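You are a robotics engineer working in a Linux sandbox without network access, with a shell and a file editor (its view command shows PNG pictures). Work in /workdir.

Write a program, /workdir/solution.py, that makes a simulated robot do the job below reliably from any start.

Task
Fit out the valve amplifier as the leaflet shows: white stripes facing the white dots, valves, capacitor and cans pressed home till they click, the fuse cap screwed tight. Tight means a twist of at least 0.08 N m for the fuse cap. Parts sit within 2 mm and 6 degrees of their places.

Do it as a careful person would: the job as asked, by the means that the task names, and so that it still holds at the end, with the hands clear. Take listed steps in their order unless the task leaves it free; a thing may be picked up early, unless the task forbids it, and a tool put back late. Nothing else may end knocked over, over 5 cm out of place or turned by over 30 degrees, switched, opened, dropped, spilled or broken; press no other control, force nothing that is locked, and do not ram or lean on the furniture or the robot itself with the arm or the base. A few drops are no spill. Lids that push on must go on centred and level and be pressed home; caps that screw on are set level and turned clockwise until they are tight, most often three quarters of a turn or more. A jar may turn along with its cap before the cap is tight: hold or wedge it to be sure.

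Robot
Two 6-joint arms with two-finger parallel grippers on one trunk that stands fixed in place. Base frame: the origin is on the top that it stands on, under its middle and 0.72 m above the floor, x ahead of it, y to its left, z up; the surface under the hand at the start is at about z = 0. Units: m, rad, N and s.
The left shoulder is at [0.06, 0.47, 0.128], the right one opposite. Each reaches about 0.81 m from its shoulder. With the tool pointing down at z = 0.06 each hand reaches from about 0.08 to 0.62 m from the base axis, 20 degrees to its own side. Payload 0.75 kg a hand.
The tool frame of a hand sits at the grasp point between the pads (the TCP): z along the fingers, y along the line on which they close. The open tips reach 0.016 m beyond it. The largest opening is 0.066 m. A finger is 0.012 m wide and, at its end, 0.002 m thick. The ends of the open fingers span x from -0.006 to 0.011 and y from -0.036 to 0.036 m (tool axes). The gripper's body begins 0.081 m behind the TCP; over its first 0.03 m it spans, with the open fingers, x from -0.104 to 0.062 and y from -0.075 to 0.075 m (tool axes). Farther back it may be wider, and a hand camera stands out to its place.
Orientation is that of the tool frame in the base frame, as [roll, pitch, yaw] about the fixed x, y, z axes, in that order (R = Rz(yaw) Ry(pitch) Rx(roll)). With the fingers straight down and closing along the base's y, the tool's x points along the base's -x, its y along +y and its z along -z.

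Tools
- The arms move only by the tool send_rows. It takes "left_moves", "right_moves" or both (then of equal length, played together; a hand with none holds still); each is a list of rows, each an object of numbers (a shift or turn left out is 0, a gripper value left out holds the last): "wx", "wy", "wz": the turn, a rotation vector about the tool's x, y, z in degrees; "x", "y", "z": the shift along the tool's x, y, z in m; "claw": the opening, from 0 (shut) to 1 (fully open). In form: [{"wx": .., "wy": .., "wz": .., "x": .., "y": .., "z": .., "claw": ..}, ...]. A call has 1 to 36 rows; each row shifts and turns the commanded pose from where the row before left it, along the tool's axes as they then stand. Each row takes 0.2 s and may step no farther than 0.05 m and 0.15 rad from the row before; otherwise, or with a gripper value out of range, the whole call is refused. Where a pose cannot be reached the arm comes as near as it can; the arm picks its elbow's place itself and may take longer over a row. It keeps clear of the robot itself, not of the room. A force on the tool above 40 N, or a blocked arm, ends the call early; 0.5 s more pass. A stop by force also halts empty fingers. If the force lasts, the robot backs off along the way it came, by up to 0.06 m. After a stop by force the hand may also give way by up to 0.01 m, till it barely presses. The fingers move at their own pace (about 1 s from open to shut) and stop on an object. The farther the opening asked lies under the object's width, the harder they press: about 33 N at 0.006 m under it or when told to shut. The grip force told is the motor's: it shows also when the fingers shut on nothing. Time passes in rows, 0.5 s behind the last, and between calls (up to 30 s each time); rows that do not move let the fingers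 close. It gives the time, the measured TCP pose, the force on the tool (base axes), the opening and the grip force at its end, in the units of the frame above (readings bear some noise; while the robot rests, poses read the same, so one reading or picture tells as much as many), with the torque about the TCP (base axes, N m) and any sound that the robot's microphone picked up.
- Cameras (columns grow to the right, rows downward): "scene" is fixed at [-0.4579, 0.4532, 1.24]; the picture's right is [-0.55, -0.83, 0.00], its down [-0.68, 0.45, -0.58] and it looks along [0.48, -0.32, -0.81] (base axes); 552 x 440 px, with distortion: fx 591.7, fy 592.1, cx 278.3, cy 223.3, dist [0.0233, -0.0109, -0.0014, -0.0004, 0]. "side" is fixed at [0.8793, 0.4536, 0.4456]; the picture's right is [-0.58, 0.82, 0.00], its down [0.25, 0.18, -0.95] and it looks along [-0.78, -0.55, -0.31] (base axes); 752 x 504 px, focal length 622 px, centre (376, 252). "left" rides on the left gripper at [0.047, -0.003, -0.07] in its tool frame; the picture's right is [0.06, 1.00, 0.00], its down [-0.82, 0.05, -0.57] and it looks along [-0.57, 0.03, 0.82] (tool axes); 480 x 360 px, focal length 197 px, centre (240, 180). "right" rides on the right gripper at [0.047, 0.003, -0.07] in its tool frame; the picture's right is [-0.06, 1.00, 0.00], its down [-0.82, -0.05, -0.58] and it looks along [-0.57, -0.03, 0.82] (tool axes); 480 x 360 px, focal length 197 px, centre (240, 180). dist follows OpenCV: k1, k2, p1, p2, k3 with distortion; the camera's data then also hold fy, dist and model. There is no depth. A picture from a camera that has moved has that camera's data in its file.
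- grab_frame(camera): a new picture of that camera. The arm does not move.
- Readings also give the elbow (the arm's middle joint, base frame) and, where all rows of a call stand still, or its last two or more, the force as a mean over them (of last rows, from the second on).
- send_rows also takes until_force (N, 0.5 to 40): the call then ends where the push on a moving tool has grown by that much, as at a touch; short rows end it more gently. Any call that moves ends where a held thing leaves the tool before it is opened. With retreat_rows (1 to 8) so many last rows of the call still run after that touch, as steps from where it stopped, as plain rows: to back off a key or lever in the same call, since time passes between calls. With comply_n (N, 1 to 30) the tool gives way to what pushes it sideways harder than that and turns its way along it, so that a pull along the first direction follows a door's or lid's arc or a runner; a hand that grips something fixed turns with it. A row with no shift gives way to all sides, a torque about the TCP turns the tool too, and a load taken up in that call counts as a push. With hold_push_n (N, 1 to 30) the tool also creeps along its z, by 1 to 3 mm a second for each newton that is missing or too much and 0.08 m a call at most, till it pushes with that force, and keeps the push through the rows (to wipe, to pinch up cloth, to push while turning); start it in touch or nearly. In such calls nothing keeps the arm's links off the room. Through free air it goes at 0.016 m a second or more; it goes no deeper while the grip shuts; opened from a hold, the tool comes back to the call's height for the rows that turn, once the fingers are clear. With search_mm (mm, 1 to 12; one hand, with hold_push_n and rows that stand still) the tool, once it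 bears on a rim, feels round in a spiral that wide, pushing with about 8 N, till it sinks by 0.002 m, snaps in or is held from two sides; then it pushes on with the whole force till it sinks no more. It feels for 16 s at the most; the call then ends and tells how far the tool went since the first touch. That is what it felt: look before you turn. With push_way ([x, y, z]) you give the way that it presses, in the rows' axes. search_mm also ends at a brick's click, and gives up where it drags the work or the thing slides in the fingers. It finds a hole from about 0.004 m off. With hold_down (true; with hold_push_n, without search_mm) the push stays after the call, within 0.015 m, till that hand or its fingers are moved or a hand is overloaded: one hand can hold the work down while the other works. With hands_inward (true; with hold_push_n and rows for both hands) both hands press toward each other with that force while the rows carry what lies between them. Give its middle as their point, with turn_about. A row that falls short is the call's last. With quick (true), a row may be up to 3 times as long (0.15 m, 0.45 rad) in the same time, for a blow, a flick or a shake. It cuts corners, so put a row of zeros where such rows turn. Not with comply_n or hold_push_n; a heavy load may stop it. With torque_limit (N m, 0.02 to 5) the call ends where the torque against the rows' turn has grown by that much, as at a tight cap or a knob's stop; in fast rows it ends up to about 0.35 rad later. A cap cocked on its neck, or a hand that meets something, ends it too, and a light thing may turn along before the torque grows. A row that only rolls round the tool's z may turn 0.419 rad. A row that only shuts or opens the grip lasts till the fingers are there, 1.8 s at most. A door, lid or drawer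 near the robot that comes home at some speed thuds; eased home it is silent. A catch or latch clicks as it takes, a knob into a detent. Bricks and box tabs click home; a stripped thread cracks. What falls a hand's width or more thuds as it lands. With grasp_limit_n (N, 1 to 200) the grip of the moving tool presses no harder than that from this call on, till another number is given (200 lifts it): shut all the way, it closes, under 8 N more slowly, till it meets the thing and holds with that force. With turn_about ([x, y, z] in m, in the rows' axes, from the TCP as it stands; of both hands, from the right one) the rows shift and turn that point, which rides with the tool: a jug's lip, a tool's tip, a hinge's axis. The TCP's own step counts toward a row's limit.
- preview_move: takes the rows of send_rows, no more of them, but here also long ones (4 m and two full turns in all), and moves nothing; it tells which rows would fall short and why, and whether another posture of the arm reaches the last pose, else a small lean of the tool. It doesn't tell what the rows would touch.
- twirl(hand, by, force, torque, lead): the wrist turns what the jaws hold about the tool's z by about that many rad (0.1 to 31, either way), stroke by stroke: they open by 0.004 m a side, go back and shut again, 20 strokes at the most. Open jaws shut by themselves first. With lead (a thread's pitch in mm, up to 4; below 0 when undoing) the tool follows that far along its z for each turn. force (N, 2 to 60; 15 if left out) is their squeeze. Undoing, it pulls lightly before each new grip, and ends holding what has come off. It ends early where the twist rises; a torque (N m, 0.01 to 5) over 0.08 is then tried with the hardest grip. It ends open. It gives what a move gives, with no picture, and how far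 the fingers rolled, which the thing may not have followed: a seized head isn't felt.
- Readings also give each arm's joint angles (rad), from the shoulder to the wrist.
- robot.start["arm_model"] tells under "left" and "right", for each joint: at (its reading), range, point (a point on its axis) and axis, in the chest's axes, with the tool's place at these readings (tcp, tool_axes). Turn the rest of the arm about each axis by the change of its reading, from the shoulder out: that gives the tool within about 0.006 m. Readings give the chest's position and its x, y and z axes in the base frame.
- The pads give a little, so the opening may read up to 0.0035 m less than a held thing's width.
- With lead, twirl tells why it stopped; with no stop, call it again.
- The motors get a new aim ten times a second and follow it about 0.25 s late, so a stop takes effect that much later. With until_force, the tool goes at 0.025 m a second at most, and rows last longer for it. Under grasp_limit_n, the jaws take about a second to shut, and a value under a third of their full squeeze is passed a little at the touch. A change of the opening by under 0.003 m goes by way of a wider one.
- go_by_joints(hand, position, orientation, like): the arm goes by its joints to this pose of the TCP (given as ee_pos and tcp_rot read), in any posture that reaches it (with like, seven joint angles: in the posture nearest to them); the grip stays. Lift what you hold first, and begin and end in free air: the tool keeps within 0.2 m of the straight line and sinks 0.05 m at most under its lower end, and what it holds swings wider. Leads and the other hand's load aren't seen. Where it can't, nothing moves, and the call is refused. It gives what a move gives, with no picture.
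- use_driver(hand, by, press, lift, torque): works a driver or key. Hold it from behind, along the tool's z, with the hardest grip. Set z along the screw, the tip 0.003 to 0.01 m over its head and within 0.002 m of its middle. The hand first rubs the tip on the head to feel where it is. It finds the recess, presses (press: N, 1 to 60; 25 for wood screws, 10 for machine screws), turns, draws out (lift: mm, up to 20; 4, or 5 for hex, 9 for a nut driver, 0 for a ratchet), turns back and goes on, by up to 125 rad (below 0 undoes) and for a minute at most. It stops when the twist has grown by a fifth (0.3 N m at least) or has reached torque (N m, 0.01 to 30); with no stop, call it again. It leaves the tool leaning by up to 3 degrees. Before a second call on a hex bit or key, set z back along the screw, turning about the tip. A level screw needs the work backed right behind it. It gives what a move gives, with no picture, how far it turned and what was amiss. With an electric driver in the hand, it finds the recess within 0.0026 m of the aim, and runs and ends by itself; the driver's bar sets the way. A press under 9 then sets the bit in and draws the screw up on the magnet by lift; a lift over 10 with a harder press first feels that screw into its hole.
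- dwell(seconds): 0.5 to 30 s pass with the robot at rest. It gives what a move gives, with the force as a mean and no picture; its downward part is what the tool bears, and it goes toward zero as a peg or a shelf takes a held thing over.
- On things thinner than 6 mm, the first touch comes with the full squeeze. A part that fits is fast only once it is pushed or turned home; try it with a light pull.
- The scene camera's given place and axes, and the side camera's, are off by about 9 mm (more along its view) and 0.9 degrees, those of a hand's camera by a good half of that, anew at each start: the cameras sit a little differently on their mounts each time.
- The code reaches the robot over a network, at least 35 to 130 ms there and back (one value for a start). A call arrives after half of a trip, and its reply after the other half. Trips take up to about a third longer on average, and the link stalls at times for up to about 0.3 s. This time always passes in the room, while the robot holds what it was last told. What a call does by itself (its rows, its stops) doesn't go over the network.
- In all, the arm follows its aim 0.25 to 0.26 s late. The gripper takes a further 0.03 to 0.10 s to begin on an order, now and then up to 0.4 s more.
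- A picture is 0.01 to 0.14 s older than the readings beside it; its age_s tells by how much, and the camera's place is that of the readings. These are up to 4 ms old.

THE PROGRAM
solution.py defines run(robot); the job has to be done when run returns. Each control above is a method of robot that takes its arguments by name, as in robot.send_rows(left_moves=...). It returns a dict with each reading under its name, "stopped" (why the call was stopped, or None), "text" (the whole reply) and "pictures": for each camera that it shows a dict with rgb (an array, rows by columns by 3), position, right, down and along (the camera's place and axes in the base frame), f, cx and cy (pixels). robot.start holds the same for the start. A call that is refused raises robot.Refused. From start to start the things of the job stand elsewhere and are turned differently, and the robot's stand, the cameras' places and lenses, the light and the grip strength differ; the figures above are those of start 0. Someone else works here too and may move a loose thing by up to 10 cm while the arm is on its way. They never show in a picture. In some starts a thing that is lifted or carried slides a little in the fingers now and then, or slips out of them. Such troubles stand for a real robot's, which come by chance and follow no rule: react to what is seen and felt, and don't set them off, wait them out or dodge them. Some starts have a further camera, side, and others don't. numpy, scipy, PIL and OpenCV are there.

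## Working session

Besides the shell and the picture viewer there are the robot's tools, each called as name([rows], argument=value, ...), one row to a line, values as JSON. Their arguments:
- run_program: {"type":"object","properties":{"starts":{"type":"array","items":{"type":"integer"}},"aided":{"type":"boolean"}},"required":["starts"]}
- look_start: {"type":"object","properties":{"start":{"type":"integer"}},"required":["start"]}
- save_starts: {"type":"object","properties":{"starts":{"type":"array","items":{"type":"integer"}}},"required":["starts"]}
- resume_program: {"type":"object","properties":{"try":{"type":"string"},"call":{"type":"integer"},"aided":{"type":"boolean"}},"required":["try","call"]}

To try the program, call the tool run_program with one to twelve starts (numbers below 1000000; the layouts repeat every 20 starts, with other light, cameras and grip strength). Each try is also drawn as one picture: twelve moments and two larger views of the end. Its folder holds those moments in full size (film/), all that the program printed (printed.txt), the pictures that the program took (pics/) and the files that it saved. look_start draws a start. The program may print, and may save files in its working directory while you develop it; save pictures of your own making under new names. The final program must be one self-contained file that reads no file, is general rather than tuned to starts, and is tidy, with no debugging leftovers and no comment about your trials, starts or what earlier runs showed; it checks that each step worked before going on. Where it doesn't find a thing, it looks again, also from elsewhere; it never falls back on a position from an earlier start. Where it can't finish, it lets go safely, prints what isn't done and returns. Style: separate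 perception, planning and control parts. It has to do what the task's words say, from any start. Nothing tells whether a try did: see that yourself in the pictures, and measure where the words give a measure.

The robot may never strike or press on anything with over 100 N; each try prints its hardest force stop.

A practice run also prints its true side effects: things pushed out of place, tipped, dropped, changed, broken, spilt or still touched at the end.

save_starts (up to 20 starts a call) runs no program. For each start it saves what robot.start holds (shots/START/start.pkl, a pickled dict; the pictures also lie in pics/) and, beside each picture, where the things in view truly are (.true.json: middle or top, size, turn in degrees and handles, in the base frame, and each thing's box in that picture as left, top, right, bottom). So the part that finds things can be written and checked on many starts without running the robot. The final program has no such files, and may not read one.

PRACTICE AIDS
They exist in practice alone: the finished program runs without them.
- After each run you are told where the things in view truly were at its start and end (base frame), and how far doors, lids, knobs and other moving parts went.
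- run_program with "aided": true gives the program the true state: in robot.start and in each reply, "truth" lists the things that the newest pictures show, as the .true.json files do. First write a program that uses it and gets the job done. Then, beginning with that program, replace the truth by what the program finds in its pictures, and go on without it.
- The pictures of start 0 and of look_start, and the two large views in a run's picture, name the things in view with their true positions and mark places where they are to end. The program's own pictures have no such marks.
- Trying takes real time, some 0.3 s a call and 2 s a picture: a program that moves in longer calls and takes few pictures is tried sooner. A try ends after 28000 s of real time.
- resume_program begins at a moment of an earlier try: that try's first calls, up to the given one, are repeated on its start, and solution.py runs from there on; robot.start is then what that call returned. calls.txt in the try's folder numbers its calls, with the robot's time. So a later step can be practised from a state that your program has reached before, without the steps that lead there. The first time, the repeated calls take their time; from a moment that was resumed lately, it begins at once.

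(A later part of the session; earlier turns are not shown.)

```bash
cd /workdir; cat src/10_geometry.py src/20_shapes.py src/25_models.py src/30_picture.py
```

```text
import collections
import contextlib
import copy
import itertools
import re

import cv2
import numpy as np
from scipy.spatial.transform import Rotation

MM = 1e-3
DEG = np.pi / 180


# ---------------------------------------------------------------------------
# Geometry: poses are 4x4 matrices, twists are [shift, rotation vector].
# ---------------------------------------------------------------------------

def pose(rot=np.eye(3), pos=(0, 0, 0)):
    m = np.eye(4)
    m[:3, :3], m[:3, 3] = rot, pos
    return m


def shift(x=0.0, y=0.0, z=0.0):
    return pose(pos=(x, y, z))


def turn(x=0.0, y=0.0, z=0.0):
    return pose(cv2.Rodrigues(np.array([x, y, z], float))[0])


def flat(x, y, yaw):
    return shift(x, y) @ turn(z=yaw)


def inverse(m):
    return pose(m[:3, :3].T, -m[:3, :3].T @ m[:3, 3])


def from_twist(v):
    return shift(*v[:3]) @ turn(*v[3:])


def to_twist(m):
    return np.r_[m[:3, 3], Rotation.from_matrix(m[:3, :3]).as_rotvec()]


def apply(m, points):
    return np.asarray(points, float) @ m[:3, :3].T + m[:3, 3]


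def adjoint(m):
    """Maps a small twist given in the frame m to the frame that m is given in."""
    rot = m[:3, :3]
    return np.block([[rot, np.cross(m[:3, 3], rot.T).T], [np.zeros((3, 3)), rot]])


def from_axes(axes, pos):
    u, _, vt = np.linalg.svd(np.array(axes, float).T)
    return pose(u @ vt, pos)


def heading(m):
    return np.arctan2(m[1, 0], m[0, 0])


def norm(v, axis=-1):
    return np.linalg.norm(v, axis=axis)


def spread(shifts, turns):
    """Covariance of a twist from its standard deviations."""
    return np.diag(np.r_[np.broadcast_to(shifts, 3), np.broadcast_to(turns, 3)] ** 2)


# ---------------------------------------------------------------------------
# Shapes: the edges that a thing shows and the solids with which it hides others.
# ---------------------------------------------------------------------------

class Shape:
    """Edge and solid model of a rigid thing; all sizes are given in millimetres."""

    def __init__(self):
        self.points, self.tangents = np.zeros((0, 3)), np.zeros((0, 3))
        self.walls, self.tubes, self.boxes = [], [], []

    def _add(self, points, tangents):
        self.points = np.vstack([self.points, points * MM])
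        self.tangents = np.vstack([self.tangents, tangents])
        return self

    def line(self, a, b, step=5.0):
        a, b = np.array(a, float), np.array(b, float)
        n = int(np.ceil(norm(b - a) / step))
        t = (np.arange(n)[:, None] + 0.5) / n
        return self._add(a + t * (b - a), np.tile((b - a) / norm(b - a), (n, 1)))

    def circle(self, z, r, at=(0, 0)):
        n = int(10 + 1.5 * r)
        a = (np.arange(n) + 0.5) * 2 * np.pi / n
        c, s = np.cos(a), np.sin(a)
        return self._add(np.c_[at[0] + r * c, at[1] + r * s, np.full(n, z)], np.c_[-s, c, 0 * a])

    def rectangle(self, z, half_x, half_y):
        corners = [(-half_x, -half_y, z), (half_x, -half_y, z), (half_x, half_y, z), (-half_x, half_y, z)]
        for a, b in zip(corners, corners[1:] + corners[:1]):
            self.line(a, b)
        return self

    def wall(self, profile, at=(0, 0), step=2.5):
        """A turned surface, [(z, radius), ...]; its outline depends on where it is seen from."""
        for (z0, r0), (z1, r1) in zip(profile, profile[1:]):
            n = int(np.ceil(np.hypot(z1 - z0, r1 - r0) / step))
            for t in (np.arange(n) + 0.5) / n:
                self.walls.append((at[0] * MM, at[1] * MM, (z0 + t * (z1 - z0)) * MM, (r0 + t * (r1 - r0)) * MM,
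                                   (r1 - r0) / (z1 - z0)))
        return self

    def solid(self, z0, z1, outer, inner=0.0, at=(0, 0)):
        self.tubes.append(np.array([*at, z0, z1, outer, inner]) * MM)
        return self

    def box(self, low, high):
        self.boxes.append(np.array([low, high]) * MM)
        return self

    def tube(self, z0, z1, outer, inner=0.0, at=(0, 0)):
        for r in (outer, inner) if inner else (outer,):
            self.circle(z0, r, at).circle(z1, r, at)
        return self.wall([(z0, outer), (z1, outer)], at, 4.0).solid(z0, z1, outer, inner, at)

    def outline(self, eye):
        """Points and tangents of the edges that face a viewer at eye."""
        points, tangents = [self.points], [self.tangents]
        if self.walls:
            x, y, z, r, slope = np.array(self.walls).T
            reach = (r + slope * (eye[2] - z)) / np.hypot(eye[0] - x, eye[1] - y)
            for side in (-1, 1):
                a = np.arctan2(eye[1] - y, eye[0] - x) + side * np.arccos(np.clip(reach, -1, 1))
                c, s, seen = np.cos(a), np.sin(a), abs(reach) < 0.98
                points.append(np.c_[x + r * c, y + r * s, z][seen])
                tangents.append(np.c_[slope * c, slope * s, np.ones(len(z))][seen])
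        points, tangents = np.vstack(points), np.vstack(tangents)
        seen = ~self.hides(points, eye)
        return points[seen], tangents[seen]

    def hides(self, points, eye, margin=-0.05 * MM):
        """Which of the points lie behind this shape's solids, grown by margin."""
        ray = eye - points
        ray[abs(ray) < 1e-9] = 1e-9
        hidden = np.zeros(len(points), bool)
        for x, y, z0, z1, outer, inner in self.tubes:
            t = np.sort(np.clip((np.array([z0 - margin, z1 + margin])[:, None] - points[:, 2]) / ray[:, 2], 0, 1), 0)
            a, b = points[:, :2] - (x, y) + t[:, :, None] * ray[:, :2]
            along = np.clip(-(a * (b - a)).sum(1) / (((b - a) ** 2).sum(1) + 1e-14), 0, 1)
            hidden |= ((t[1] > t[0]) & (norm(a + along[:, None] * (b - a)) < outer + margin)
                       & (np.maximum(norm(a), norm(b)) > inner - margin))
        for low, high in self.boxes:
            t = np.sort([(low - margin - points) / ray, (high + margin - points) / ray], 0)
            hidden |= np.minimum(t[1].min(1), 1) > np.maximum(t[0].max(1), 0)
        return hidden

    def top_near(self, points, reach):
        """Height of the tallest solid within reach of the points, as seen from above."""
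        flat_points = points[:, :2]
        tops = [z1 for x, y, _, z1, outer, _ in self.tubes if norm(flat_points - (x, y)).min() < outer + reach]
        tops += [high[2] for low, high in self.boxes
                 if norm(flat_points - np.clip(flat_points, low[:2], high[:2])).min() < reach]
        return max(tops, default=0.0)


# ---------------------------------------------------------------------------
# The kit, in millimetres. A fixture's frame lies on the table under its middle, x to the right
# and y away from the robot. A part's frame lies at its foot; a stripe faces its -y.
# ---------------------------------------------------------------------------

DECK = 56.0    # height of the chassis' top
BOARD = 9.0    # height of a board's top
OCTAL_SOCKETS = [(-56, 40), (0, 40), (56, 40)]
NOVAL_SOCKETS = [(0, -38), (56, -38), (112, -38)]
RING = (-64, -38)
FUSE_HOLDER = (-126, -38)


def chassis_shape():
    shape = Shape().rectangle(DECK, 158.5, 78.3).box((-158, -78, 0), (158, 78, DECK - 2))
    for at in OCTAL_SOCKETS:
        shape.tube(DECK, DECK + 12, 17.75, 11.3, at).circle(DECK, 4.1, (at[0], 16.2))
    for at in NOVAL_SOCKETS:
        shape.tube(DECK, DECK + 10.2, 12.5, 7.4, at)
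    shape.tube(DECK, DECK + 12.3, 21.2, 19.1, RING)
    shape.tube(DECK, DECK + 10.7, 11.9, 0, FUSE_HOLDER).tube(DECK + 10.7, DECK + 19.9, 6.8, 4.6, FUSE_HOLDER)
    return shape.box((-157, 9, DECK), (-95, 70, 116)).box((95, 9, DECK), (157, 70, 110))


def large_board_shape():
    shape = Shape().rectangle(BOARD, 84.5, 104.5)
    for at in (-40, 68), (40, 68), (-40, 0):
        shape.tube(BOARD, 21.5, 15.5, 11.3, at)
    return shape.tube(BOARD, 23.4, 8.9, 4.8, (40, -68))


def small_board_shape():
    shape = Shape().rectangle(BOARD, 74.5, 104.5)
    for y in -66, 0, 66:
        shape.tube(BOARD, 16.5, 12, 7.4, (-34, y))
    return shape


def valve_base_shape():
    return Shape().tube(12, 32, 16.4).solid(0, 12, 10).circle(35.4, 15.1)


def rectifier_shape():
    shape = valve_base_shape().solid(36, 88, 10).circle(88.6, 12.5)
    return shape.wall([(88.6, 12.5), (92, 11.6), (95, 9.4), (97, 6.5)], step=1.5).solid(88.6, 93, 10.8).solid(93, 96, 7)


def output_shape():
    return valve_base_shape().solid(36, 87, 10).circle(87.6, 11.6).solid(78, 83, 13)


def cap_shape():
    shape = Shape().circle(25.6, 11.4).circle(0, 12.1)
    return shape.wall([(0, 12.1), (24, 12.1)], step=4).solid(0, 23, 12.1).solid(23, 25.5, 11.3)


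def capacitor_shape():
    shape = Shape().tube(2, 56.7, 17.4).solid(0, 2, 17)
    return shape.circle(58.5, 13.9).circle(45, 17.5).circle(48.7, 17.5)


def preamp_shape():
    shape = Shape().circle(51.3, 8.5).circle(44, 10.1).solid(44, 48.5, 9.9).solid(48.5, 51, 8.3)
    return shape.wall([(10, 10.6), (44, 10.3), (48, 10)], step=4).solid(0, 44, 7)


def can_shape():
    shape = Shape().circle(63.4, 13.4).circle(63.4, 5.8).circle(0.5, 15.6)
    return shape.wall([(1, 15.5), (50, 15)], step=4).solid(0.5, 50, 14.9).solid(50, 63.3, 13.3)


class Kind:
    """A sort of part. The fingertips come down to the height grip, where it is width wide.

    flanks are further outlines, (from, to, radius), that show when it lies on its side.
    """

    def __init__(self, name, shape, radius, height, grip, width, striped=False, flanks=()):
        self.name, self.shape, self.striped = name, shape, striped
        self.radius, self.height, self.grip, self.width = radius * MM, height * MM, grip * MM, width * MM
        self.side_shape = copy.deepcopy(shape)
        for z0, z1, r in flanks:
            self.side_shape.wall([(z0, r), (z1, r)])


RECTIFIER = Kind("rectifier", rectifier_shape(), 19.5, 98, 58, 38, True, [(1, 11, 10.2), (46, 79, 10.2)])
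OUTPUT = Kind("output valve", output_shape(), 16.5, 91, 58, 30, True, [(1, 11, 10.2), (46, 76, 10.2), (36, 78, 15)])
CAPACITOR = Kind("capacitor", capacitor_shape(), 17.5, 58, 34, 35)
FUSE = Kind("fuse", Shape().tube(0, 32.3, 3), 3, 32, 23, 6)
CAP = Kind("fuse cap", cap_shape(), 12.5, 26, 13, 25)
PREAMP = Kind("preamp valve", preamp_shape(), 10.5, 53, 28, 21)
CAN = Kind("can", can_shape(), 15.5, 63, 40, 31)

# What each board is packed with: kind and the place of its foot.
LARGE_BOARD_KIT = [(RECTIFIER, (-40, 68, 10)), (OUTPUT, (40, 68, 10)), (OUTPUT, (-40, 0, 10)),
                   (CAPACITOR, (40, 0, 9)), (FUSE, (40, -68, 9)), (CAP, (-40, -68, 9))]
SMALL_BOARD_KIT = [(kind, (x, y, z)) for kind, x, z in ((PREAMP, -34, 10), (CAN, 34, 9)) for y in (-66, 0, 66)]
LEAFLET_ROOM = 115  # the leaflet stands behind the small board: the hands go no farther than this from its middle

FINGERTIP = 16 * MM  # how far the tips reach beyond the TCP
OPENING = 66 * MM


def finger_corners(opening, side):
    """Near and far corner of a fingertip and the ends of the edges that rise from them, in mm (tool axes)."""
    corners = np.array([(8.98, 0.25, 16.04), (-0.84, -0.1, 15.18), (14.43, 13.54, -12), (-19.09, 4.96, -35)])
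    return (corners + (0, opening / MM / 2, 0)) * (1, side, 1)


def hand_bulges(opening):
    """Lowest points and radii of upright cylinders that enclose the hand (tool axes)."""
    half = opening / MM / 2
    finger = [(4, half, 16, 6), (0, half + 4, -12, 12), (0, half + 9, -40, 19), (6, half + 16, -56, 22),
              (0, 55, -81, 25)]
    return np.array([(-82, 0, -81, 25), (52, 0, -78, 14)]
                    + [(x, side * y, z, r) for x, y, z, r in finger for side in (1, -1)]) * MM


def fingers_shape(opening):
    shape = Shape()
    for side in 1, -1:
        near, far, near_end, far_end = finger_corners(opening, side)
        shape.line(near, far, 0.7).line(near, near_end, 1.2).line(far, far_end, 1.8)
    return shape


# ---------------------------------------------------------------------------
# Perception: fitting edge models to pictures.
# ---------------------------------------------------------------------------

class Picture:
    """A camera picture with its lens and its edges."""

    BINS = 8

    def __init__(self, data):
        self.rgb = np.asarray(data["rgb"])
        self.height, self.width = self.rgb.shape[:2]
        self.focal = np.array([data["f"], data.get("fy", data["f"])])
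        self.centre = np.array([data["cx"], data["cy"]]) - 0.5
        self.dist = data.get("dist")
        self.given_pose = from_axes([data["right"], data["down"], data["along"]], data["position"])
        self.smooth = cv2.GaussianBlur(self.rgb.astype(np.float32), (0, 0), 0.7)
        self.blocked = np.zeros((self.height, self.width), bool)
        self.distances = self._edge_distances()

    def _edge_distances(self):
        """For each direction of edge, the distance from every pixel to the nearest such edge."""
        soft = cv2.GaussianBlur(self.smooth, (0, 0), 0.6)
        gain = 250 / (soft.mean(2, keepdims=True) + 15)
        dx, dy = (cv2.Sobel(soft, cv2.CV_32F, i, 1 - i) * gain for i in (1, 0))
        best = (dx ** 2 + dy ** 2).argmax(2)[..., None]
        dx, dy = (np.take_along_axis(d, best, 2)[..., 0] for d in (dx, dy))
        edges = cv2.Canny(dx.astype(np.int16), dy.astype(np.int16), 50, 90, L2gradient=True) > 0
        direction = np.arctan2(dy, dx) * self.BINS / np.pi
        maps = []
        for k in range(self.BINS):
            near = abs((direction - k + self.BINS / 2) % self.BINS - self.BINS / 2) < 1
            maps.append(cv2.distanceTransform((~(edges & near)).astype(np.uint8), cv2.DIST_L2, 3))
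        return np.array(maps)

    def project(self, points):
        p = points[..., :2] / np.maximum(points[..., 2:], 1e-3)
        if self.dist is not None:
            k1, k2, p1, p2, k3 = self.dist
            x, y, r2 = p[..., 0], p[..., 1], np.minimum((p ** 2).sum(-1), 1.5)
            g = 1 + r2 * (k1 + r2 * (k2 + r2 * k3))
            p = np.stack([x * g + 2 * p1 * x * y + p2 * (r2 + 2 * x * x),
                          y * g + 2 * p2 * x * y + p1 * (r2 + 2 * y * y)], -1)
        return p * self.focal + self.centre

    def index(self, pixels):
        return (np.clip(np.rint(pixels[..., 1]), 0, self.height - 1).astype(int),
                np.clip(np.rint(pixels[..., 0]), 0, self.width - 1).astype(int))

    def shows(self, pixels):
        inside = ((pixels > 3) & (pixels < (self.width - 4, self.height - 4))).all(-1)
        return inside & ~self.blocked[self.index(pixels)]

    def colours(self, pixels):
        pixels = pixels.astype(np.float32)
        return cv2.remap(self.smooth, pixels[..., 0], pixels[..., 1], cv2.INTER_LINEAR,
                         borderMode=cv2.BORDER_REPLICATE)

    def changes(self, earlier):
        """The pixels round which it differs from an earlier picture taken from about the same place."""
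        greys = [cv2.equalizeHist(cv2.cvtColor(p.rgb, cv2.COLOR_RGB2GRAY)) for p in (self, earlier)]
        flow = cv2.calcOpticalFlowFarneback(*greys, None, 0.5, 3, 61, 3, 5, 1.1, 0)
        now = np.log(self.smooth + 15)
        then = np.log(earlier.colours(np.dstack(np.mgrid[:self.height, :self.width][::-1]) + flow) + 15)
        then += cv2.GaussianBlur(np.clip(now - then, -0.3, 0.3), (0, 0), 15)  # light and soft shadows
        excess = np.maximum(now - cv2.dilate(then, None), cv2.erode(then, None) - now).max(2)
        return cv2.dilate(excess, None, iterations=2) > 0.15

    def normals(self, points, tangents):
        along = self.project(points + 1e-4 * tangents) - self.project(points)
        return along[..., ::-1] * (1, -1) / (norm(along)[..., None] + 1e-12)

    def closeness(self, pixels, normals, reach):
        """From 1 on an edge of the same direction down to 0 at reach pixels from one."""
        k = np.rint(np.arctan2(normals[..., 1], normals[..., 0]) * self.BINS / np.pi).astype(int) % self.BINS
        return np.maximum(1 - self.distances[(k, *self.index(pixels))] / reach, 0)

    def find_edges(self, pixels, normals, reach):
        """Offset along each normal to the likeliest edge, and that edge's weight (0: none)."""
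        steps = np.arange(-reach - 1, reach + 1.01, 0.5)
        line = pixels[:, None] + steps[:, None] * normals[:, None]
        side = (normals[:, ::-1] * (-1, 1))[:, None]
        profile = sum(self.colours(line + k * side) for k in (-1, 0, 1)) / 3
        slope = norm(profile[:, 2:] - profile[:, :-2])
        before, middle, after = slope[:, :-2], slope[:, 1:-1], slope[:, 2:]
        contrast = np.minimum(middle / (profile[:, 2:-2].mean(2) + 15), 0.25)
        steps = steps[2:-2]
        merit = ((middle >= before) & (middle > after)) * contrast * np.exp(-(steps / reach) ** 2)
        pick = np.arange(len(pixels)), merit.argmax(1)
        bend = np.minimum(before[pick] - 2 * middle[pick] + after[pick], -1e-6)
        offset = steps[pick[1]] + np.clip(0.25 * (before[pick] - after[pick]) / bend, -0.5, 0.5)
        return offset, (merit[pick] > 0) * (contrast[pick] > 0.05) * np.minimum(contrast[pick] / 0.2, 1)


class Fit:
    """Pose of a thing in a camera's frame, with what the picture alone says about its twist."""

    def __init__(self, where, information, support, count):
        self.pose, self.information, self.support, self.count = where, information, support, count


class Fitter:
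    """Fits a pose to views: pairs of a picture and a function that gives the edges to be seen at a pose.

    The pose is that of the thing in the camera's frame; twists are in the thing's own frame.
    """

    EDGE_NOISE = 1.0  # pixels; generous, as the errors of neighbouring points go together

    def __init__(self, views, guess, covariance):
        self.views, self.guess = views, guess
        values, vectors = np.linalg.eigh(covariance)
        self.basis = vectors * np.sqrt(np.maximum(values, 1e-14))

    def _pose(self, state):
        return self.guess @ from_twist(self.basis @ state)

    def _edges(self, state):
        """For each view: the picture, pixels, normals and the pixels' derivatives by the twist."""
        where = self._pose(state)
        for picture, edges in self.views:
            points, tangents = edges(where)
            seen = apply(where, points)
            keep = (seen[:, 2] > 10 * MM) & picture.shows(picture.project(seen))
            if keep.any():
                points, seen = points[keep], seen[keep]
                pixels = picture.project(seen)
                moves = [np.tile(e, (len(points), 1)) for e in np.eye(3)] + [np.cross(e, points) for e in np.eye(3)]
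                slopes = np.stack([picture.project(seen + 1e-5 * m @ where[:3, :3].T) - pixels for m in moves], -1)
                yield picture, pixels, picture.normals(seen, tangents[keep] @ where[:3, :3].T), slopes / 1e-5

    def _search(self, keep):
        """A few distinct starting states, from a random search that narrows down."""
        views = [(picture, pixels[::n], normals[::n], slopes[::n] @ self.basis)
                 for picture, pixels, normals, slopes in self._edges(np.zeros(6))
                 for n in [1 + len(pixels) // 250]]
        if not views:
            return []
        slopes = np.concatenate([v[3] for v in views])
        gains, axes = np.linalg.eigh(np.einsum("nij,nik->jk", slopes, slopes) / len(slopes))
        gains = np.sqrt(np.maximum(gains, 1e-9))  # pixels moved by one standard deviation
        rng = np.random.default_rng(0)
        states = np.vstack([np.zeros(6), rng.normal(0, 1.3, (2500, 6)) * np.minimum(gains / 3, 1)])
        for reach in (10, 6, 4, 2.5):
            merit = np.zeros(len(states))
            for picture, pixels, normals, moves in views:
                moved = pixels + (states @ (moves @ axes).reshape(-1, 6).T).reshape(len(states), -1, 2)
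                merit += picture.closeness(moved, normals, reach).sum(1)
            states = states[np.argsort(0.003 * (states ** 2).sum(1) - merit / len(slopes))]
            best = []
            while len(states) and len(best) < 12:
                best.append(states[0])
                states = states[norm((states - states[0]) * gains) > 0.5 * reach]
            jitter = rng.normal(0, 1, (len(best), 100, 6)) * np.minimum(0.2 * reach / gains, 0.7)
            states = np.vstack([best, (np.array(best)[:, None] + jitter).reshape(-1, 6)])
        return [axes @ s for s in best[:keep]]

    def _refine(self, state):
        for reach in (3, 3, 2, 2, 1.5, 1.5):
            information, pull, found, count = np.zeros((6, 6)), np.zeros(6), 0.0, 0
            for picture, pixels, normals, slopes in self._edges(state):
                offset, weight = picture.find_edges(pixels, normals, reach)
                found += ((weight > 0) * np.exp(-(offset / 0.9) ** 2)).sum()
                count += len(pixels)
                weight = weight / (1 + (offset / (0.33 * reach)) ** 2) / self.EDGE_NOISE ** 2
                rows = np.einsum("ni,nij->nj", normals, slopes)
                information += rows.T @ (rows * weight[:, None])
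                pull += rows.T @ (weight * offset)
            state = state + np.linalg.solve(self.basis.T @ information @ self.basis + np.eye(6),
                                            self.basis.T @ pull - state)
        return Fit(self._pose(state), information, found / max(count, 1), count), state

    def fit(self, starts=3):
        results = [self._refine(s) for s in [np.zeros(6)] + (self._search(starts) if starts else [])]
        return max(results, key=lambda r: r[0].support - 0.003 * r[1] @ r[1])[0]
```

```bash
cd /workdir; cat src/40_scene.py src/50_plan.py
```

```text
# ---------------------------------------------------------------------------
# Perception: what lies where, as each hand sees it.
# ---------------------------------------------------------------------------

class Fixture:
    """The chassis or a board, with the parts that stand on it or near it."""

    def __init__(self, name, shape, top, kit=(), room=np.inf):
        self.name, self.shape, self.top = name, shape, top * MM
        self.room = room * MM  # how far behind its middle a hand may go
        self.pose = None       # where a camera last saw it
        self.moves = 0         # how often it was missed there
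        self.parts = []
        for kind, foot in kit:
            Part(kind, self, foot)

    def shown(self):
        return [(self.shape, np.eye(4))] + [(p.shape, p.place) for p in self.parts if not p.lost]

    def gap(self, points):
        """How far points of its own frame lie outside its footprint."""
        return norm(np.maximum(abs(points[..., :2]) - abs(self.shape.points[:, :2]).max(0), 0))


class Part:
    """A loose part; place is its pose on its host, which is a fixture or a hand's eye."""

    def __init__(self, kind, board, foot):
        self.kind, self.host = kind, None
        self.board, self.home = board, shift(*np.array(foot) * MM)
        self.stripe_seen = False  # whether place has been turned to the stripe
        self.put(board, self.home)

    @property
    def shape(self):
        return self.kind.side_shape if self.fallen else self.kind.shape

    def put(self, host, place, fallen=False):
        if self.host is not None:
            self.host.parts.remove(self)
        host.parts.append(self)
        self.host, self.place, self.lost = host, place, False
        self.fallen = fallen                # whether it lies on its side or has been picked up so
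        self.seat, self.fast = None, False  # the leaflet's seat that it is in, and whether it is home there

    def lose(self, host, place):
        """Marks it as missing, to be looked for round that place."""
        self.put(host, place)
        self.lost, self.stripe_seen = True, False


def visible_edges(shown, others, eye):
    """Edges of the shown (shape, pose) pairs that none of these or of the others hides from the eye."""
    points, tangents, owners = [], [], []
    for k, (shape, where) in enumerate(shown):
        p, t = shape.outline(apply(inverse(where), eye))
        points.append(apply(where, p))
        tangents.append(t @ where[:3, :3].T)
        owners.append(np.full(len(p), k))
    points, tangents, owners = np.vstack(points), np.vstack(tangents), np.concatenate(owners)
    seen = np.ones(len(points), bool)
    for k, (shape, where) in enumerate(shown + others):
        back = inverse(where)
        seen &= (owners == k) | ~shape.hides(apply(back, points), apply(back, eye), 0.3 * MM)
    return points[seen], tangents[seen]


def fit_shapes(view, shown, others, guess, covariance, starts=3):
    """Fits the frame that carries the shown shapes. guess and others are given in the readings' frame."""
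    to_camera = inverse(view.camera)
    others = [(shape, to_camera @ where) for shape, where in others]

    def edges(where):
        back = inverse(where)
        return visible_edges(shown, [(shape, back @ other) for shape, other in others], back[:3, 3])

    fit = Fitter([(view.picture, edges)], to_camera @ guess, covariance).fit(starts)
    fit.pose = view.camera @ fit.pose
    fit.covariance = np.linalg.solve(np.eye(6) + covariance @ fit.information, covariance)
    return fit


def search_plane(view, shown, plane, extent, step, turns, keep, allowed=None):
    """The likeliest distinct poses of the shown shapes, slid by up to extent along a plane and turned.

    allowed tells which of some points on the plane are worth trying.
    """
    picture, to_camera = view.picture, inverse(view.camera) @ plane
    eye = inverse(to_camera)[:3, 3]
    grid = lambda ticks: np.array([(x, y, 0.0) for x in ticks for y in ticks])
    tile, tiles = grid((np.arange(16) - 7.5) * step), int(np.ceil(extent / (16 * step) - 0.5))
    blur = 2 + step * picture.focal[0] / norm(eye)
    found = []
    for centre in grid(np.arange(-tiles, tiles + 1) * 16 * step):
        offsets = tile[allowed(apply(plane, centre + tile))] if allowed else tile
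        if not len(offsets):
            continue
        for quarter, angles in itertools.groupby(turns, lambda angle: round(angle / (90 * DEG))):
            points, tangents = visible_edges(shown, [], apply(turn(z=-quarter * 90 * DEG), eye - centre))
            n = 1 + len(points) // 130
            for angle in angles:
                where = to_camera @ flat(*centre[:2], angle)
                seen = apply(where, points[::n])
                normals = picture.normals(seen, tangents[::n] @ where[:3, :3].T)
                pixels = picture.project(seen + (offsets @ to_camera[:3, :3].T)[:, None])
                merit = ((picture.closeness(pixels, normals, blur) - 0.25) * picture.shows(pixels)).mean(1)
                found.append((merit.max(), *(centre + offsets[merit.argmax()])[:2], angle))
    best = []
    for _, x, y, angle in sorted(found, reverse=True):
        if len(best) < keep and all(np.hypot(x - a, y - b) > 5 * step or np.cos(angle - c) < 0 for a, b, c in best):
            best.append((x, y, angle))
    return [plane @ flat(*place) for place in best]


def find_stripe(view, where, others):
    """By how much a valve's stripe is turned from its frame's -y, and how plainly its two edges show."""
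    angles = np.arange(-180, 180) * DEG
    outward = np.c_[np.sin(angles), -np.cos(angles), 0 * angles]
    rings = (15.8, 30.5), (16.5, 30.5), (17, 29), (17, 26), (17, 23)  # over the base's rim and down its wall
    points = apply(where, [(outward * r + (0, 0, z)) * MM for r, z in rings])
    pixels = view.picture.project(apply(inverse(view.camera), points))
    eye = view.camera[:3, 3]
    towards = apply(inverse(where), eye) * (1, 1, 0)
    seen = (outward @ towards > 18 * MM + 0.1 * norm(towards)) & view.picture.shows(pixels).all(0)
    for shape, other in others:
        seen &= ~shape.hides(apply(inverse(other), points[2]), apply(inverse(other), eye))
    around = lambda values, low, high: np.mean([np.roll(values, -k) for k in range(low, high + 1)], 0)
    white = np.log(view.picture.colours(pixels).min(2) + 15).mean(0)
    step = around(white, 1, 5) - around(white, -5, -1)
    up, down = np.maximum(np.roll(step, 12), 0), np.maximum(-np.roll(step, -12), 0)
    contrast = np.sqrt(up * down) * (around(seen, -17, 17) == 1)
    k = contrast.argmax()
    weight = np.maximum(np.roll(up + down, 6 - k)[:13] - 0.6 * (up + down)[k], 1e-9)
    return angles[k] + weight @ np.arange(-6, 7) * DEG / weight.sum(), contrast[k]


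class View:
    """A picture of a hand camera and the tool pose read with it."""

    def __init__(self, picture, tool, mount):
        self.picture, self.tool, self.camera = picture, tool, tool @ mount
        self.changed = np.ones(picture.blocked.shape, bool)  # where something new may show

    def novel(self, points):
        return self.changed[self.picture.index(self.picture.project(apply(inverse(self.camera), points)))]

    def blank(self, things):
        """Blocks out the edges of known things, (shape, pose) pairs, so that they pass for nothing else."""
        points, tangents = visible_edges(things, [], self.camera[:3, 3])
        ends = apply(inverse(self.camera), np.stack([points - 2.5 * MM * tangents, points + 2.5 * MM * tangents], 1))
        lines = np.rint(self.picture.project(ends[ends[..., 2].min(1) > 20 * MM])).astype(np.int32)
        self.picture.blocked |= cv2.polylines(np.zeros(self.picture.blocked.shape, np.uint8), lines, False, 1, 3) > 0


Shot = collections.namedtuple("Shot", "data tool opening")
Sighting = collections.namedtuple("Sighting", "evidence support middle host place fallen")


def lying(kind):
    """The pose of a part on its side, over the origin, with its x pointing down."""
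    return shift(z=kind.radius) @ turn(y=90 * DEG) @ shift(z=-kind.height / 2)


def loose_spread(kind, tilt, play=None):
    """Covariance of a part's twist where it may be tilted about its middle and off by play, or else lies."""
    lever = adjoint(shift(z=kind.height / 2))
    return lever @ spread(play or [kind.radius / 6, 3 * MM, 3 * MM], [tilt, tilt, 0]) @ lever.T


class Track:
    """A fixture's pose in the frame of one arm's readings.

    The readings are off by an error that changes slowly with the posture. The track takes that
    error in, and grows less sure of it as the arm moves.
    """

    def __init__(self, where, covariance, tool, moves):
        self.pose, self.covariance, self.tool, self.moves = where, covariance, tool, moves

    def covariance_at(self, tool):
        step = to_twist(inverse(self.tool) @ tool)
        way, angle = norm(step[:3]), norm(step[3:])
        drift = spread(0.5 * MM + 0.02 * way + 0.003 * angle, 0.2 * DEG + 0.06 * way + 0.01 * angle)
        lever = adjoint(inverse(self.pose) @ tool)
        return self.covariance + lever @ drift @ lever.T


class Eye:
    """A hand camera: how it is mounted, where it sees the fixtures, and what the hand holds."""

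    def __init__(self, arm, first_picture, fixtures):
        self.arm, self.fixtures = arm, fixtures
        self.tracks, self.parts = {}, []
        self.shot = None  # the latest
        self.given_mount = inverse(arm.tool) @ Picture(first_picture).given_pose
        self.mount = self.given_mount

    def calibrate(self, shots):
        """Finds the camera's true place from the fingers' outlines in some shots."""
        lever = adjoint(self.given_mount)
        covariance = lever @ spread(4.5 * MM, 0.4 * DEG) @ lever.T
        views = []
        for data, _, opening in shots:
            floor = int(0.4 * np.median(data["rgb"][20:120]))  # blanks the edges within the dark fingers
            shape = fingers_shape(opening)
            views.append((Picture(dict(data, rgb=np.maximum(data["rgb"], floor))),
                          lambda where, shape=shape: (shape.points, shape.tangents)))
        fit = Fitter(views, inverse(self.given_mount), covariance).fit(6)
        self.mount = inverse(fit.pose)
        return fit.support

    def view(self, data, tool, opening):
        picture = Picture(data)
        mask = np.zeros(picture.blocked.shape, np.uint8)
        for side in 1, -1:
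            corners = apply(inverse(self.mount), finger_corners(opening, side) * MM)
            near, far, near_end, far_end = picture.project(corners)
            outline = [near, far, far + 8 * (far_end - far), near + 12 * (near_end - near)]
            cv2.fillPoly(mask, [np.array(outline, np.int32)], 1)
        picture.blocked = cv2.dilate(mask, np.ones((7, 7) if opening > 10 * MM else (1, 1))) > 0
        return View(picture, tool, self.mount)

    def look(self):
        self.shot = Shot(self.arm.grab(), self.arm.tool, self.arm.opening)
        return self.view(*self.shot)

    def knows(self, fixture):
        return fixture in self.tracks and self.tracks[fixture].moves == fixture.moves

    def layout(self):
        """The fixtures' poses: from this camera where it is up to date, else as last seen by either."""
        return {f: self.tracks[f].pose if self.knows(f) else f.pose for f in self.fixtures if f.pose is not None}

    def where(self, thing):
        """The pose of a part or a seat in the frame of this arm's readings."""
        return (self.arm.tool if thing.host is self else self.layout()[thing.host]) @ thing.place

    def solids(self, without):
        """Shapes and poses of all known things but those named."""
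        layout = self.layout()
        parts = [p for host in [self, *layout] for p in host.parts if not p.lost and p not in without]
        return ([(f.shape, where) for f, where in layout.items() if f not in without]
                + [(p.shape, self.where(p)) for p in parts])

    def ground(self, point):
        """The fixture nearest to a point, and the place under the point on that fixture or the table."""
        local = {f: apply(inverse(where), point) for f, where in self.layout().items()}
        host = min(local, key=lambda f: f.gap(local[f]))
        return host, shift(*local[host][:2], 0 if host.gap(local[host]) else host.top)

    def _fit_fixture(self, fixture, view, guess, covariance):
        return fit_shapes(view, fixture.shown(), self.solids([fixture, *fixture.parts]), guess, covariance)

    def _fit_part(self, part, view, guess, covariance):
        return fit_shapes(view, [(part.shape, np.eye(4))], self.solids([part]), guess, covariance)

    def _track(self, fixture, view, fit):
        correction = self.arm.level(fit.pose[:3, 2])
        view.tool, view.camera, fixture.pose = (correction @ m for m in (view.tool, view.camera, fit.pose))
        self.tracks[fixture] = Track(fixture.pose, fit.covariance, view.tool, fixture.moves)

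    def find(self, fixture, view):
        """Searches the table under the hand for a fixture that roughly faces the robot."""
        plane = flat(*view.tool[:2, 3], -90 * DEG)
        guesses = search_plane(view, fixture.shown(), plane, 0.15, 4 * MM, np.arange(-42, 43, 3) * DEG, 4)
        covariance = spread([7 * MM, 7 * MM, 10 * MM], [3 * DEG, 3 * DEG, 2 * DEG])
        fit = max((self._fit_fixture(fixture, view, guess, covariance) for guess in guesses),
                  key=lambda fit: (fit.support - 0.3) * fit.count)
        found = fit.support > 0.52 and fit.count > 300
        if found:
            self._track(fixture, view, fit)
        return found

    def follow(self, fixture, view):
        """Brings a fixture's track up to date if it is in view; False if it isn't where it was."""
        track = self.tracks[fixture]
        fit = self._fit_fixture(fixture, view, track.pose, track.covariance_at(view.tool))
        in_view, fits = fit.count >= 80, fit.support >= 0.42
        if in_view and fits:
            self._track(fixture, view, fit)
        return fits or not in_view

    def _guesses(self, part, view, extent, fallen):
        """Hosts and poses at which a lost part may stand or lie, within extent of its last place."""
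        kind, layout, known, chassis = part.kind, self.layout(), self.solids([part]), self.fixtures[0]
        shown = (kind.side_shape, lying(kind)) if fallen else (kind.shape, np.eye(4))
        turns = np.arange(0, 360 if fallen else 1, 10) * DEG
        for level in BOARD / 2, DECK:
            def likely(points):
                tops = points + (0, 0, 2 * kind.radius if fallen else kind.height)
                hidden = [shape.hides(apply(inverse(where), tops), apply(inverse(where), view.camera[:3, 3]))
                          for shape, where in known]
                on_deck = chassis.gap(apply(inverse(layout[chassis]), points)) == 0
                return ~np.any(hidden, 0) & (on_deck == (level == DECK)) & (view.novel(tops) | (not fallen))

            plane = layout[part.host] @ shift(*part.place[:2, 3], level * MM)
            for guess in search_plane(view, [shown], plane, extent, 2.5 * MM, turns, 8, likely):
                host, place = self.ground(guess[:3, 3])
                yield host, layout[host] @ place @ turn(z=heading(inverse(layout[host]) @ guess)) @ shown[1]

    def spot(self, part, view, extent):
        """Where a lost part may stand or lie within extent of its last place, the likeliest sighting first."""
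        kind, known, last = part.kind, self.solids([part]), self.where(part)[:3, 3]
        view.blank(known)
        found = []
        for fallen, shape, covariance in ((False, kind.shape, spread([4 * MM, 4 * MM, 0], 0)),
                                          (True, kind.side_shape, loose_spread(kind, 7 * DEG))):
            for host, guess in self._guesses(part, view, extent, fallen):
                fit = fit_shapes(view, [(shape, np.eye(4))], known, guess, covariance, starts=1)
                axis = apply(fit.pose, np.outer(np.linspace(0, kind.height, 9), (0, 0, 1)))
                middle, to_host = axis[4], inverse(self.layout()[host])
                near = norm((middle - last)[:2]) < extent + 10 * MM
                reached = apply(to_host, middle)[1] < host.room and not self.arm.workspace.on_base(middle)
                if near and reached and fit.count > 15 and fit.support > 0.45:
                    evidence = (fit.support - 0.35) * fit.count * max(view.novel(axis).mean(), 0.25)
                    found.append(Sighting(evidence, fit.support, middle, host, to_host @ fit.pose, fallen))
        return sorted(found, key=lambda sighting: -sighting.evidence)

    def clashes(self, part):
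        """Whether a part, placed as it is, would reach into another known thing."""
        shares = (0.3, 0.6, 0.9) if part.fallen else 0.9
        points = apply(self.where(part), np.outer(shares, (0, 0, part.kind.height)))
        return any(shape.top_near(point[None], part.kind.radius / 2) > max(point[2], 0)
                   for shape, where in self.solids([part]) for point in apply(inverse(where), points))

    def _refine(self, part, fit, support):
        if fit.support > support:
            part.place = part.place @ inverse(self.where(part)) @ fit.pose
        return fit.support > support

    def check_standing(self, part, view, support=0.42):
        """Refines the place of a standing part; False if it doesn't show there."""
        lever = adjoint(inverse(part.place))
        drift = np.diag(lever @ self.tracks[part.host].covariance_at(view.tool) @ lever.T)[:3] ** 0.5
        covariance = spread(np.maximum(drift - 1 * MM, 0) + (1.5 * MM, 1.5 * MM, 0), 0)
        return self._refine(part, self._fit_part(part, view, self.where(part), covariance), support)

    def check_loose(self, part, view, play=None):
        """Refines the pose of a part that stands on nothing; False if it doesn't show there."""
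        covariance = loose_spread(part.kind, 3 * DEG, play)
        return self._refine(part, self._fit_part(part, view, self.where(part), covariance), 0.42)

    def check_held(self, part, view):
        """Measures how a part sits between the pads, in which it can slide down and swing."""
        def fit_with(sag, slide, swing):
            where = shift(*view.tool[:3, 2] * sag) @ self.where(part)
            lever = adjoint(inverse(where) @ view.tool @ shift(z=FINGERTIP - 5 * MM))
            covariance = spread([1.2 * MM, 0.5 * MM, slide], [0.7 * DEG, swing, 0])
            return self._fit_part(part, view, where, lever @ covariance @ lever.T)

        fit = fit_with(0, 1.5 * MM, 2 * DEG)
        if fit.support < 0.75:
            slid = fit_with(part.kind.height / 8, part.kind.height / 8, 4 * DEG if fit.support > 0.45 else 8 * DEG)
            if (slid.support - fit.support) * fit.count > 3:
                fit = slid
        return self._refine(part, fit, 0.45)

    def check_stripe(self, part, view):
        """Turns a valve's frame to its stripe if this view shows it plainly."""
        angle, contrast = find_stripe(view, self.where(part), self.solids([part]))
        if contrast > 0.19:
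            part.place = part.place @ turn(z=angle)
            part.stripe_seen = True


# ---------------------------------------------------------------------------
# Planning: the leaflet's steps, grasps, routes and the choice of hand.
# ---------------------------------------------------------------------------

class Seat:
    """A place for a part's foot on a fixture, given in millimetres.

    On its way down the foot has to pass the heights in gates, the last of which is the rim that it
    enters. hold tells what keeps the part there; push is the force that takes it home, in newtons.
    """

    def __init__(self, label, kind, host, foot, gates, hold=None, push=5):
        self.label, self.kind, self.host, self.hold, self.push = label, kind, host, hold, push
        self.place, self.gates = shift(*np.array(foot) * MM), np.array(gates) * MM


def leaflet(chassis):
    """The seats in the order in which the leaflet fills them."""
    steps = [("rectifier", RECTIFIER, OCTAL_SOCKETS[0], 1, [11], "click", 12),
             ("middle output valve", OUTPUT, OCTAL_SOCKETS[1], 1, [11], "click", 12),
             ("right output valve", OUTPUT, OCTAL_SOCKETS[2], 1, [11], "click", 12),
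             ("capacitor", CAPACITOR, RING, 0, [12.3], "click", 16),
             ("fuse", FUSE, FUSE_HOLDER, 0, [20], "bore", 5),
             ("fuse cap", CAP, FUSE_HOLDER, 13, [19, 7], "thread", 5)]
    row = list(zip(("left", "middle", "right"), NOVAL_SOCKETS))
    steps += [(side + " preamp valve", PREAMP, at, 3.3, [7], "click", 12) for side, at in row]
    steps += [(side + " can", CAN, at, 0, [56.5, 10.2], "click", 12) for side, at in row]
    return [Seat(label, kind, chassis, (*at, DECK + z), *rest) for label, kind, at, z, *rest in steps]


def waiting_places(part, chassis):
    """Where a part can be stood: its place on its board, spots on the deck and on the table before it."""
    foot = part.home[:3, 3] / MM
    rim = part.board.shape.top_near(np.array([foot]) * MM, 0) / MM - foot[2]
    spots = [(part.board, foot, max(rim, 3))]
    spots += [(chassis, spot, 3) for spot in ((-26, -10, DECK), (28, -10, DECK), (-50, -115, 0), (0, -115, 0))]
    return [Seat("waiting " + part.kind.name, part.kind, host, spot, [gate]) for host, spot, gate in spots]


def pointing_down(x, y, z, pitch=0.0):
    return shift(x, y, z) @ turn(y=np.pi + pitch)


def grasp(kind, yaw=0.0):
    """The tool's pose on a part: from above, with the camera on the stripe's side or turned from there."""
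    centring = 0 if kind is CAP else 2 * MM  # the pads' middle; the cap has to turn about the tool's axis
    return turn(z=yaw) @ from_axes([(0, -1, 0), (-1, 0, 0), (0, 0, -1)], (0, centring, kind.grip + FINGERTIP))


def grasps_across(kind):
    """Poses of the tool on a lying part. The first three are near its foot and leave its top free."""
    depth = min(0.6 * kind.radius, 9 * MM)  # of the fingertips under the part's axis
    lean = 24 * DEG * kind.radius / RECTIFIER.radius
    return [shift(z=share * kind.height) @ turn(z=roll) @ turn(y=(90 + pitch) * DEG) @ turn(z=flip)
            @ shift(z=depth - FINGERTIP) for pitch, share, flip, roll
            in itertools.product((0, 25, -25), (0.27, 0.5, 0.75), (0, np.pi), (0, lean, -lean))]


def laying_place(kind, side):
    """Where a part can lie in the open: beside the board on that side, with its top pointing outward."""
    return flat(-side * (120 * MM + kind.height / 2), 40 * MM, (1 + side) * 90 * DEG) @ lying(kind)


def meeting_poses(side):
    """For passing a part in mid-air: the giver's tool, and how the taker's tool is turned on the part."""
    return shift(0.26, 0, 0.22) @ turn(z=-side * 90 * DEG) @ pointing_down(0, 0, 0, -45 * DEG), -side * 50 * DEG


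def clearing(kind):
    """How far the hand rises from its grasp till the fingertips are over the part."""
    return kind.height - kind.grip + 14 * MM


def gape(part):
    """How wide the fingers open to come down round a part."""
    return part.kind.width + (12 if part.fallen else 18) * MM


def headroom(eye, tool, part):
    """How far the open hand could sink from a pose before it meets a known thing other than that part."""
    room, solids = np.inf, eye.solids([part])
    for *at, radius in hand_bulges(gape(part)):
        point = apply(tool, [at])
        for shape, where in solids:
            if top := shape.top_near(apply(inverse(where), point), radius):
                room = min(room, point[0, 2] - where[2, 3] - top)
    return room


def choose_grasp(eye, part, grasps):
    """The number of the first of some grasps that keeps the hand off other things and is well in reach."""
    tools = [eye.where(part) @ hold for hold in grasps]
    order = sorted(range(len(tools)), key=lambda k: -min(headroom(eye, tools[k], part), 0))
    in_reach = lambda tool: eye.arm.reaches(*route(eye, eye.arm.tool, tool), shift(z=-8 * MM) @ tool)
    return next((k for k in order if in_reach(tools[k])), order[0])


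def lifted_clear(eye, tool, part):
    """A pose over a part, raised as far as the things round it call for."""
    return shift(z=max(12 * MM - headroom(eye, tool, part), 0)) @ tool


def survey_poses(x, y):
    """Poses from which to look for a fixture: over a spot, then from around it."""
    return [pointing_down(x + dx, y + dy, z, 20 * DEG)
            for dx, dy, z in ((0, 0, 0.23), (0, -0.07, 0.25), (0, 0.07, 0.25), (-0.05, 0, 0.21), (0.03, 0, 0.28))]


class Workspace:
    """What an arm can reach."""

    EASY, FULL = 0.96, 0.985  # shares of its length

    def __init__(self, start, name):
        model = start["arm_model"][name]
        shoulder, elbow, wrist = (np.array(model["point"][k]) for k in (1, 3, 5))
        self.shoulder = shoulder + start["chest position"]
        self.length = norm(elbow - shoulder) + norm(wrist - elbow)
        self.hand = norm(np.array(model["tcp"]) - wrist)

    def stretch(self, point):
        """The share of its length that the arm needs to hold its tool straight down at a point."""
        return norm(point + (0, 0, self.hand) - self.shoulder) / self.length

    def drawn_in(self, tool):
        """A pose, moved toward the shoulder if it would straighten the arm."""
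        wrist = apply(tool, (0, 0, -self.hand)) - self.shoulder
        reach = np.sqrt(max((self.FULL * self.length) ** 2 - wrist[2] ** 2, 0))
        return shift(*wrist[:2] * min(reach / norm(wrist[:2]) - 1, 0)) @ tool

    def on_base(self, point):
        return norm((point - self.shoulder)[:2]) < 0.12

    def outward(self, tool):
        way = (tool[:3, 3] - self.shoulder) * (1, 1, 0)
        return way / norm(way)

    def twist(self, tool):
        """How far the wrist is turned from its middle, where the camera is on the shoulder's side."""
        x, y, _ = self.outward(tool)
        return heading(turn(z=-np.arctan2(y, x)) @ tool @ turn(y=np.pi))


def clear_height(eye, start, end):
    """The lowest height of the TCP at which the hand and its load pass over all between two poses."""
    path = np.linspace(start[:3, 3], end[:3, 3], 40)
    bulges = [(55 * MM, FINGERTIP), (75 * MM, FINGERTIP - 45 * MM)]  # radius and depth under the TCP
    bulges += [(part.kind.height, 45 * MM) if part.fallen else (part.kind.radius + 14 * MM, part.place[2, 3])
               for part in eye.parts]
    height = 0.0
    for fixture, where in eye.layout().items():
        points = apply(inverse(where), path)
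        floor = np.max(path[:, 2] - points[:, 2])
        for radius, depth in bulges:
            tops = [fixture.shape.top_near(points, radius)]
            tops += [part.place[2, 3] + part.kind.height for part in fixture.parts
                     if norm(points[:, :2] - part.place[:2, 3]).min() < radius + part.kind.radius]
            height = max(height, floor + max(tops) + depth)
    return height + 18 * MM


def route(eye, start, end):
    """The way across at a clear height, from over the start to over the end."""
    height = max(clear_height(eye, start, end), min(start[2, 3], end[2, 3]))
    first, last = (shift(z=max(height - where[2, 3], 0)) @ where for where in (start, end))
    twist = eye.arm.workspace.twist
    if abs(twist(first) - twist(last)) > 120 * DEG:  # the shortest turn may lead into the wrist's stop
        return [first, first @ turn(z=twist(first)), last @ turn(z=twist(last)), last]
    return [first, last]
```

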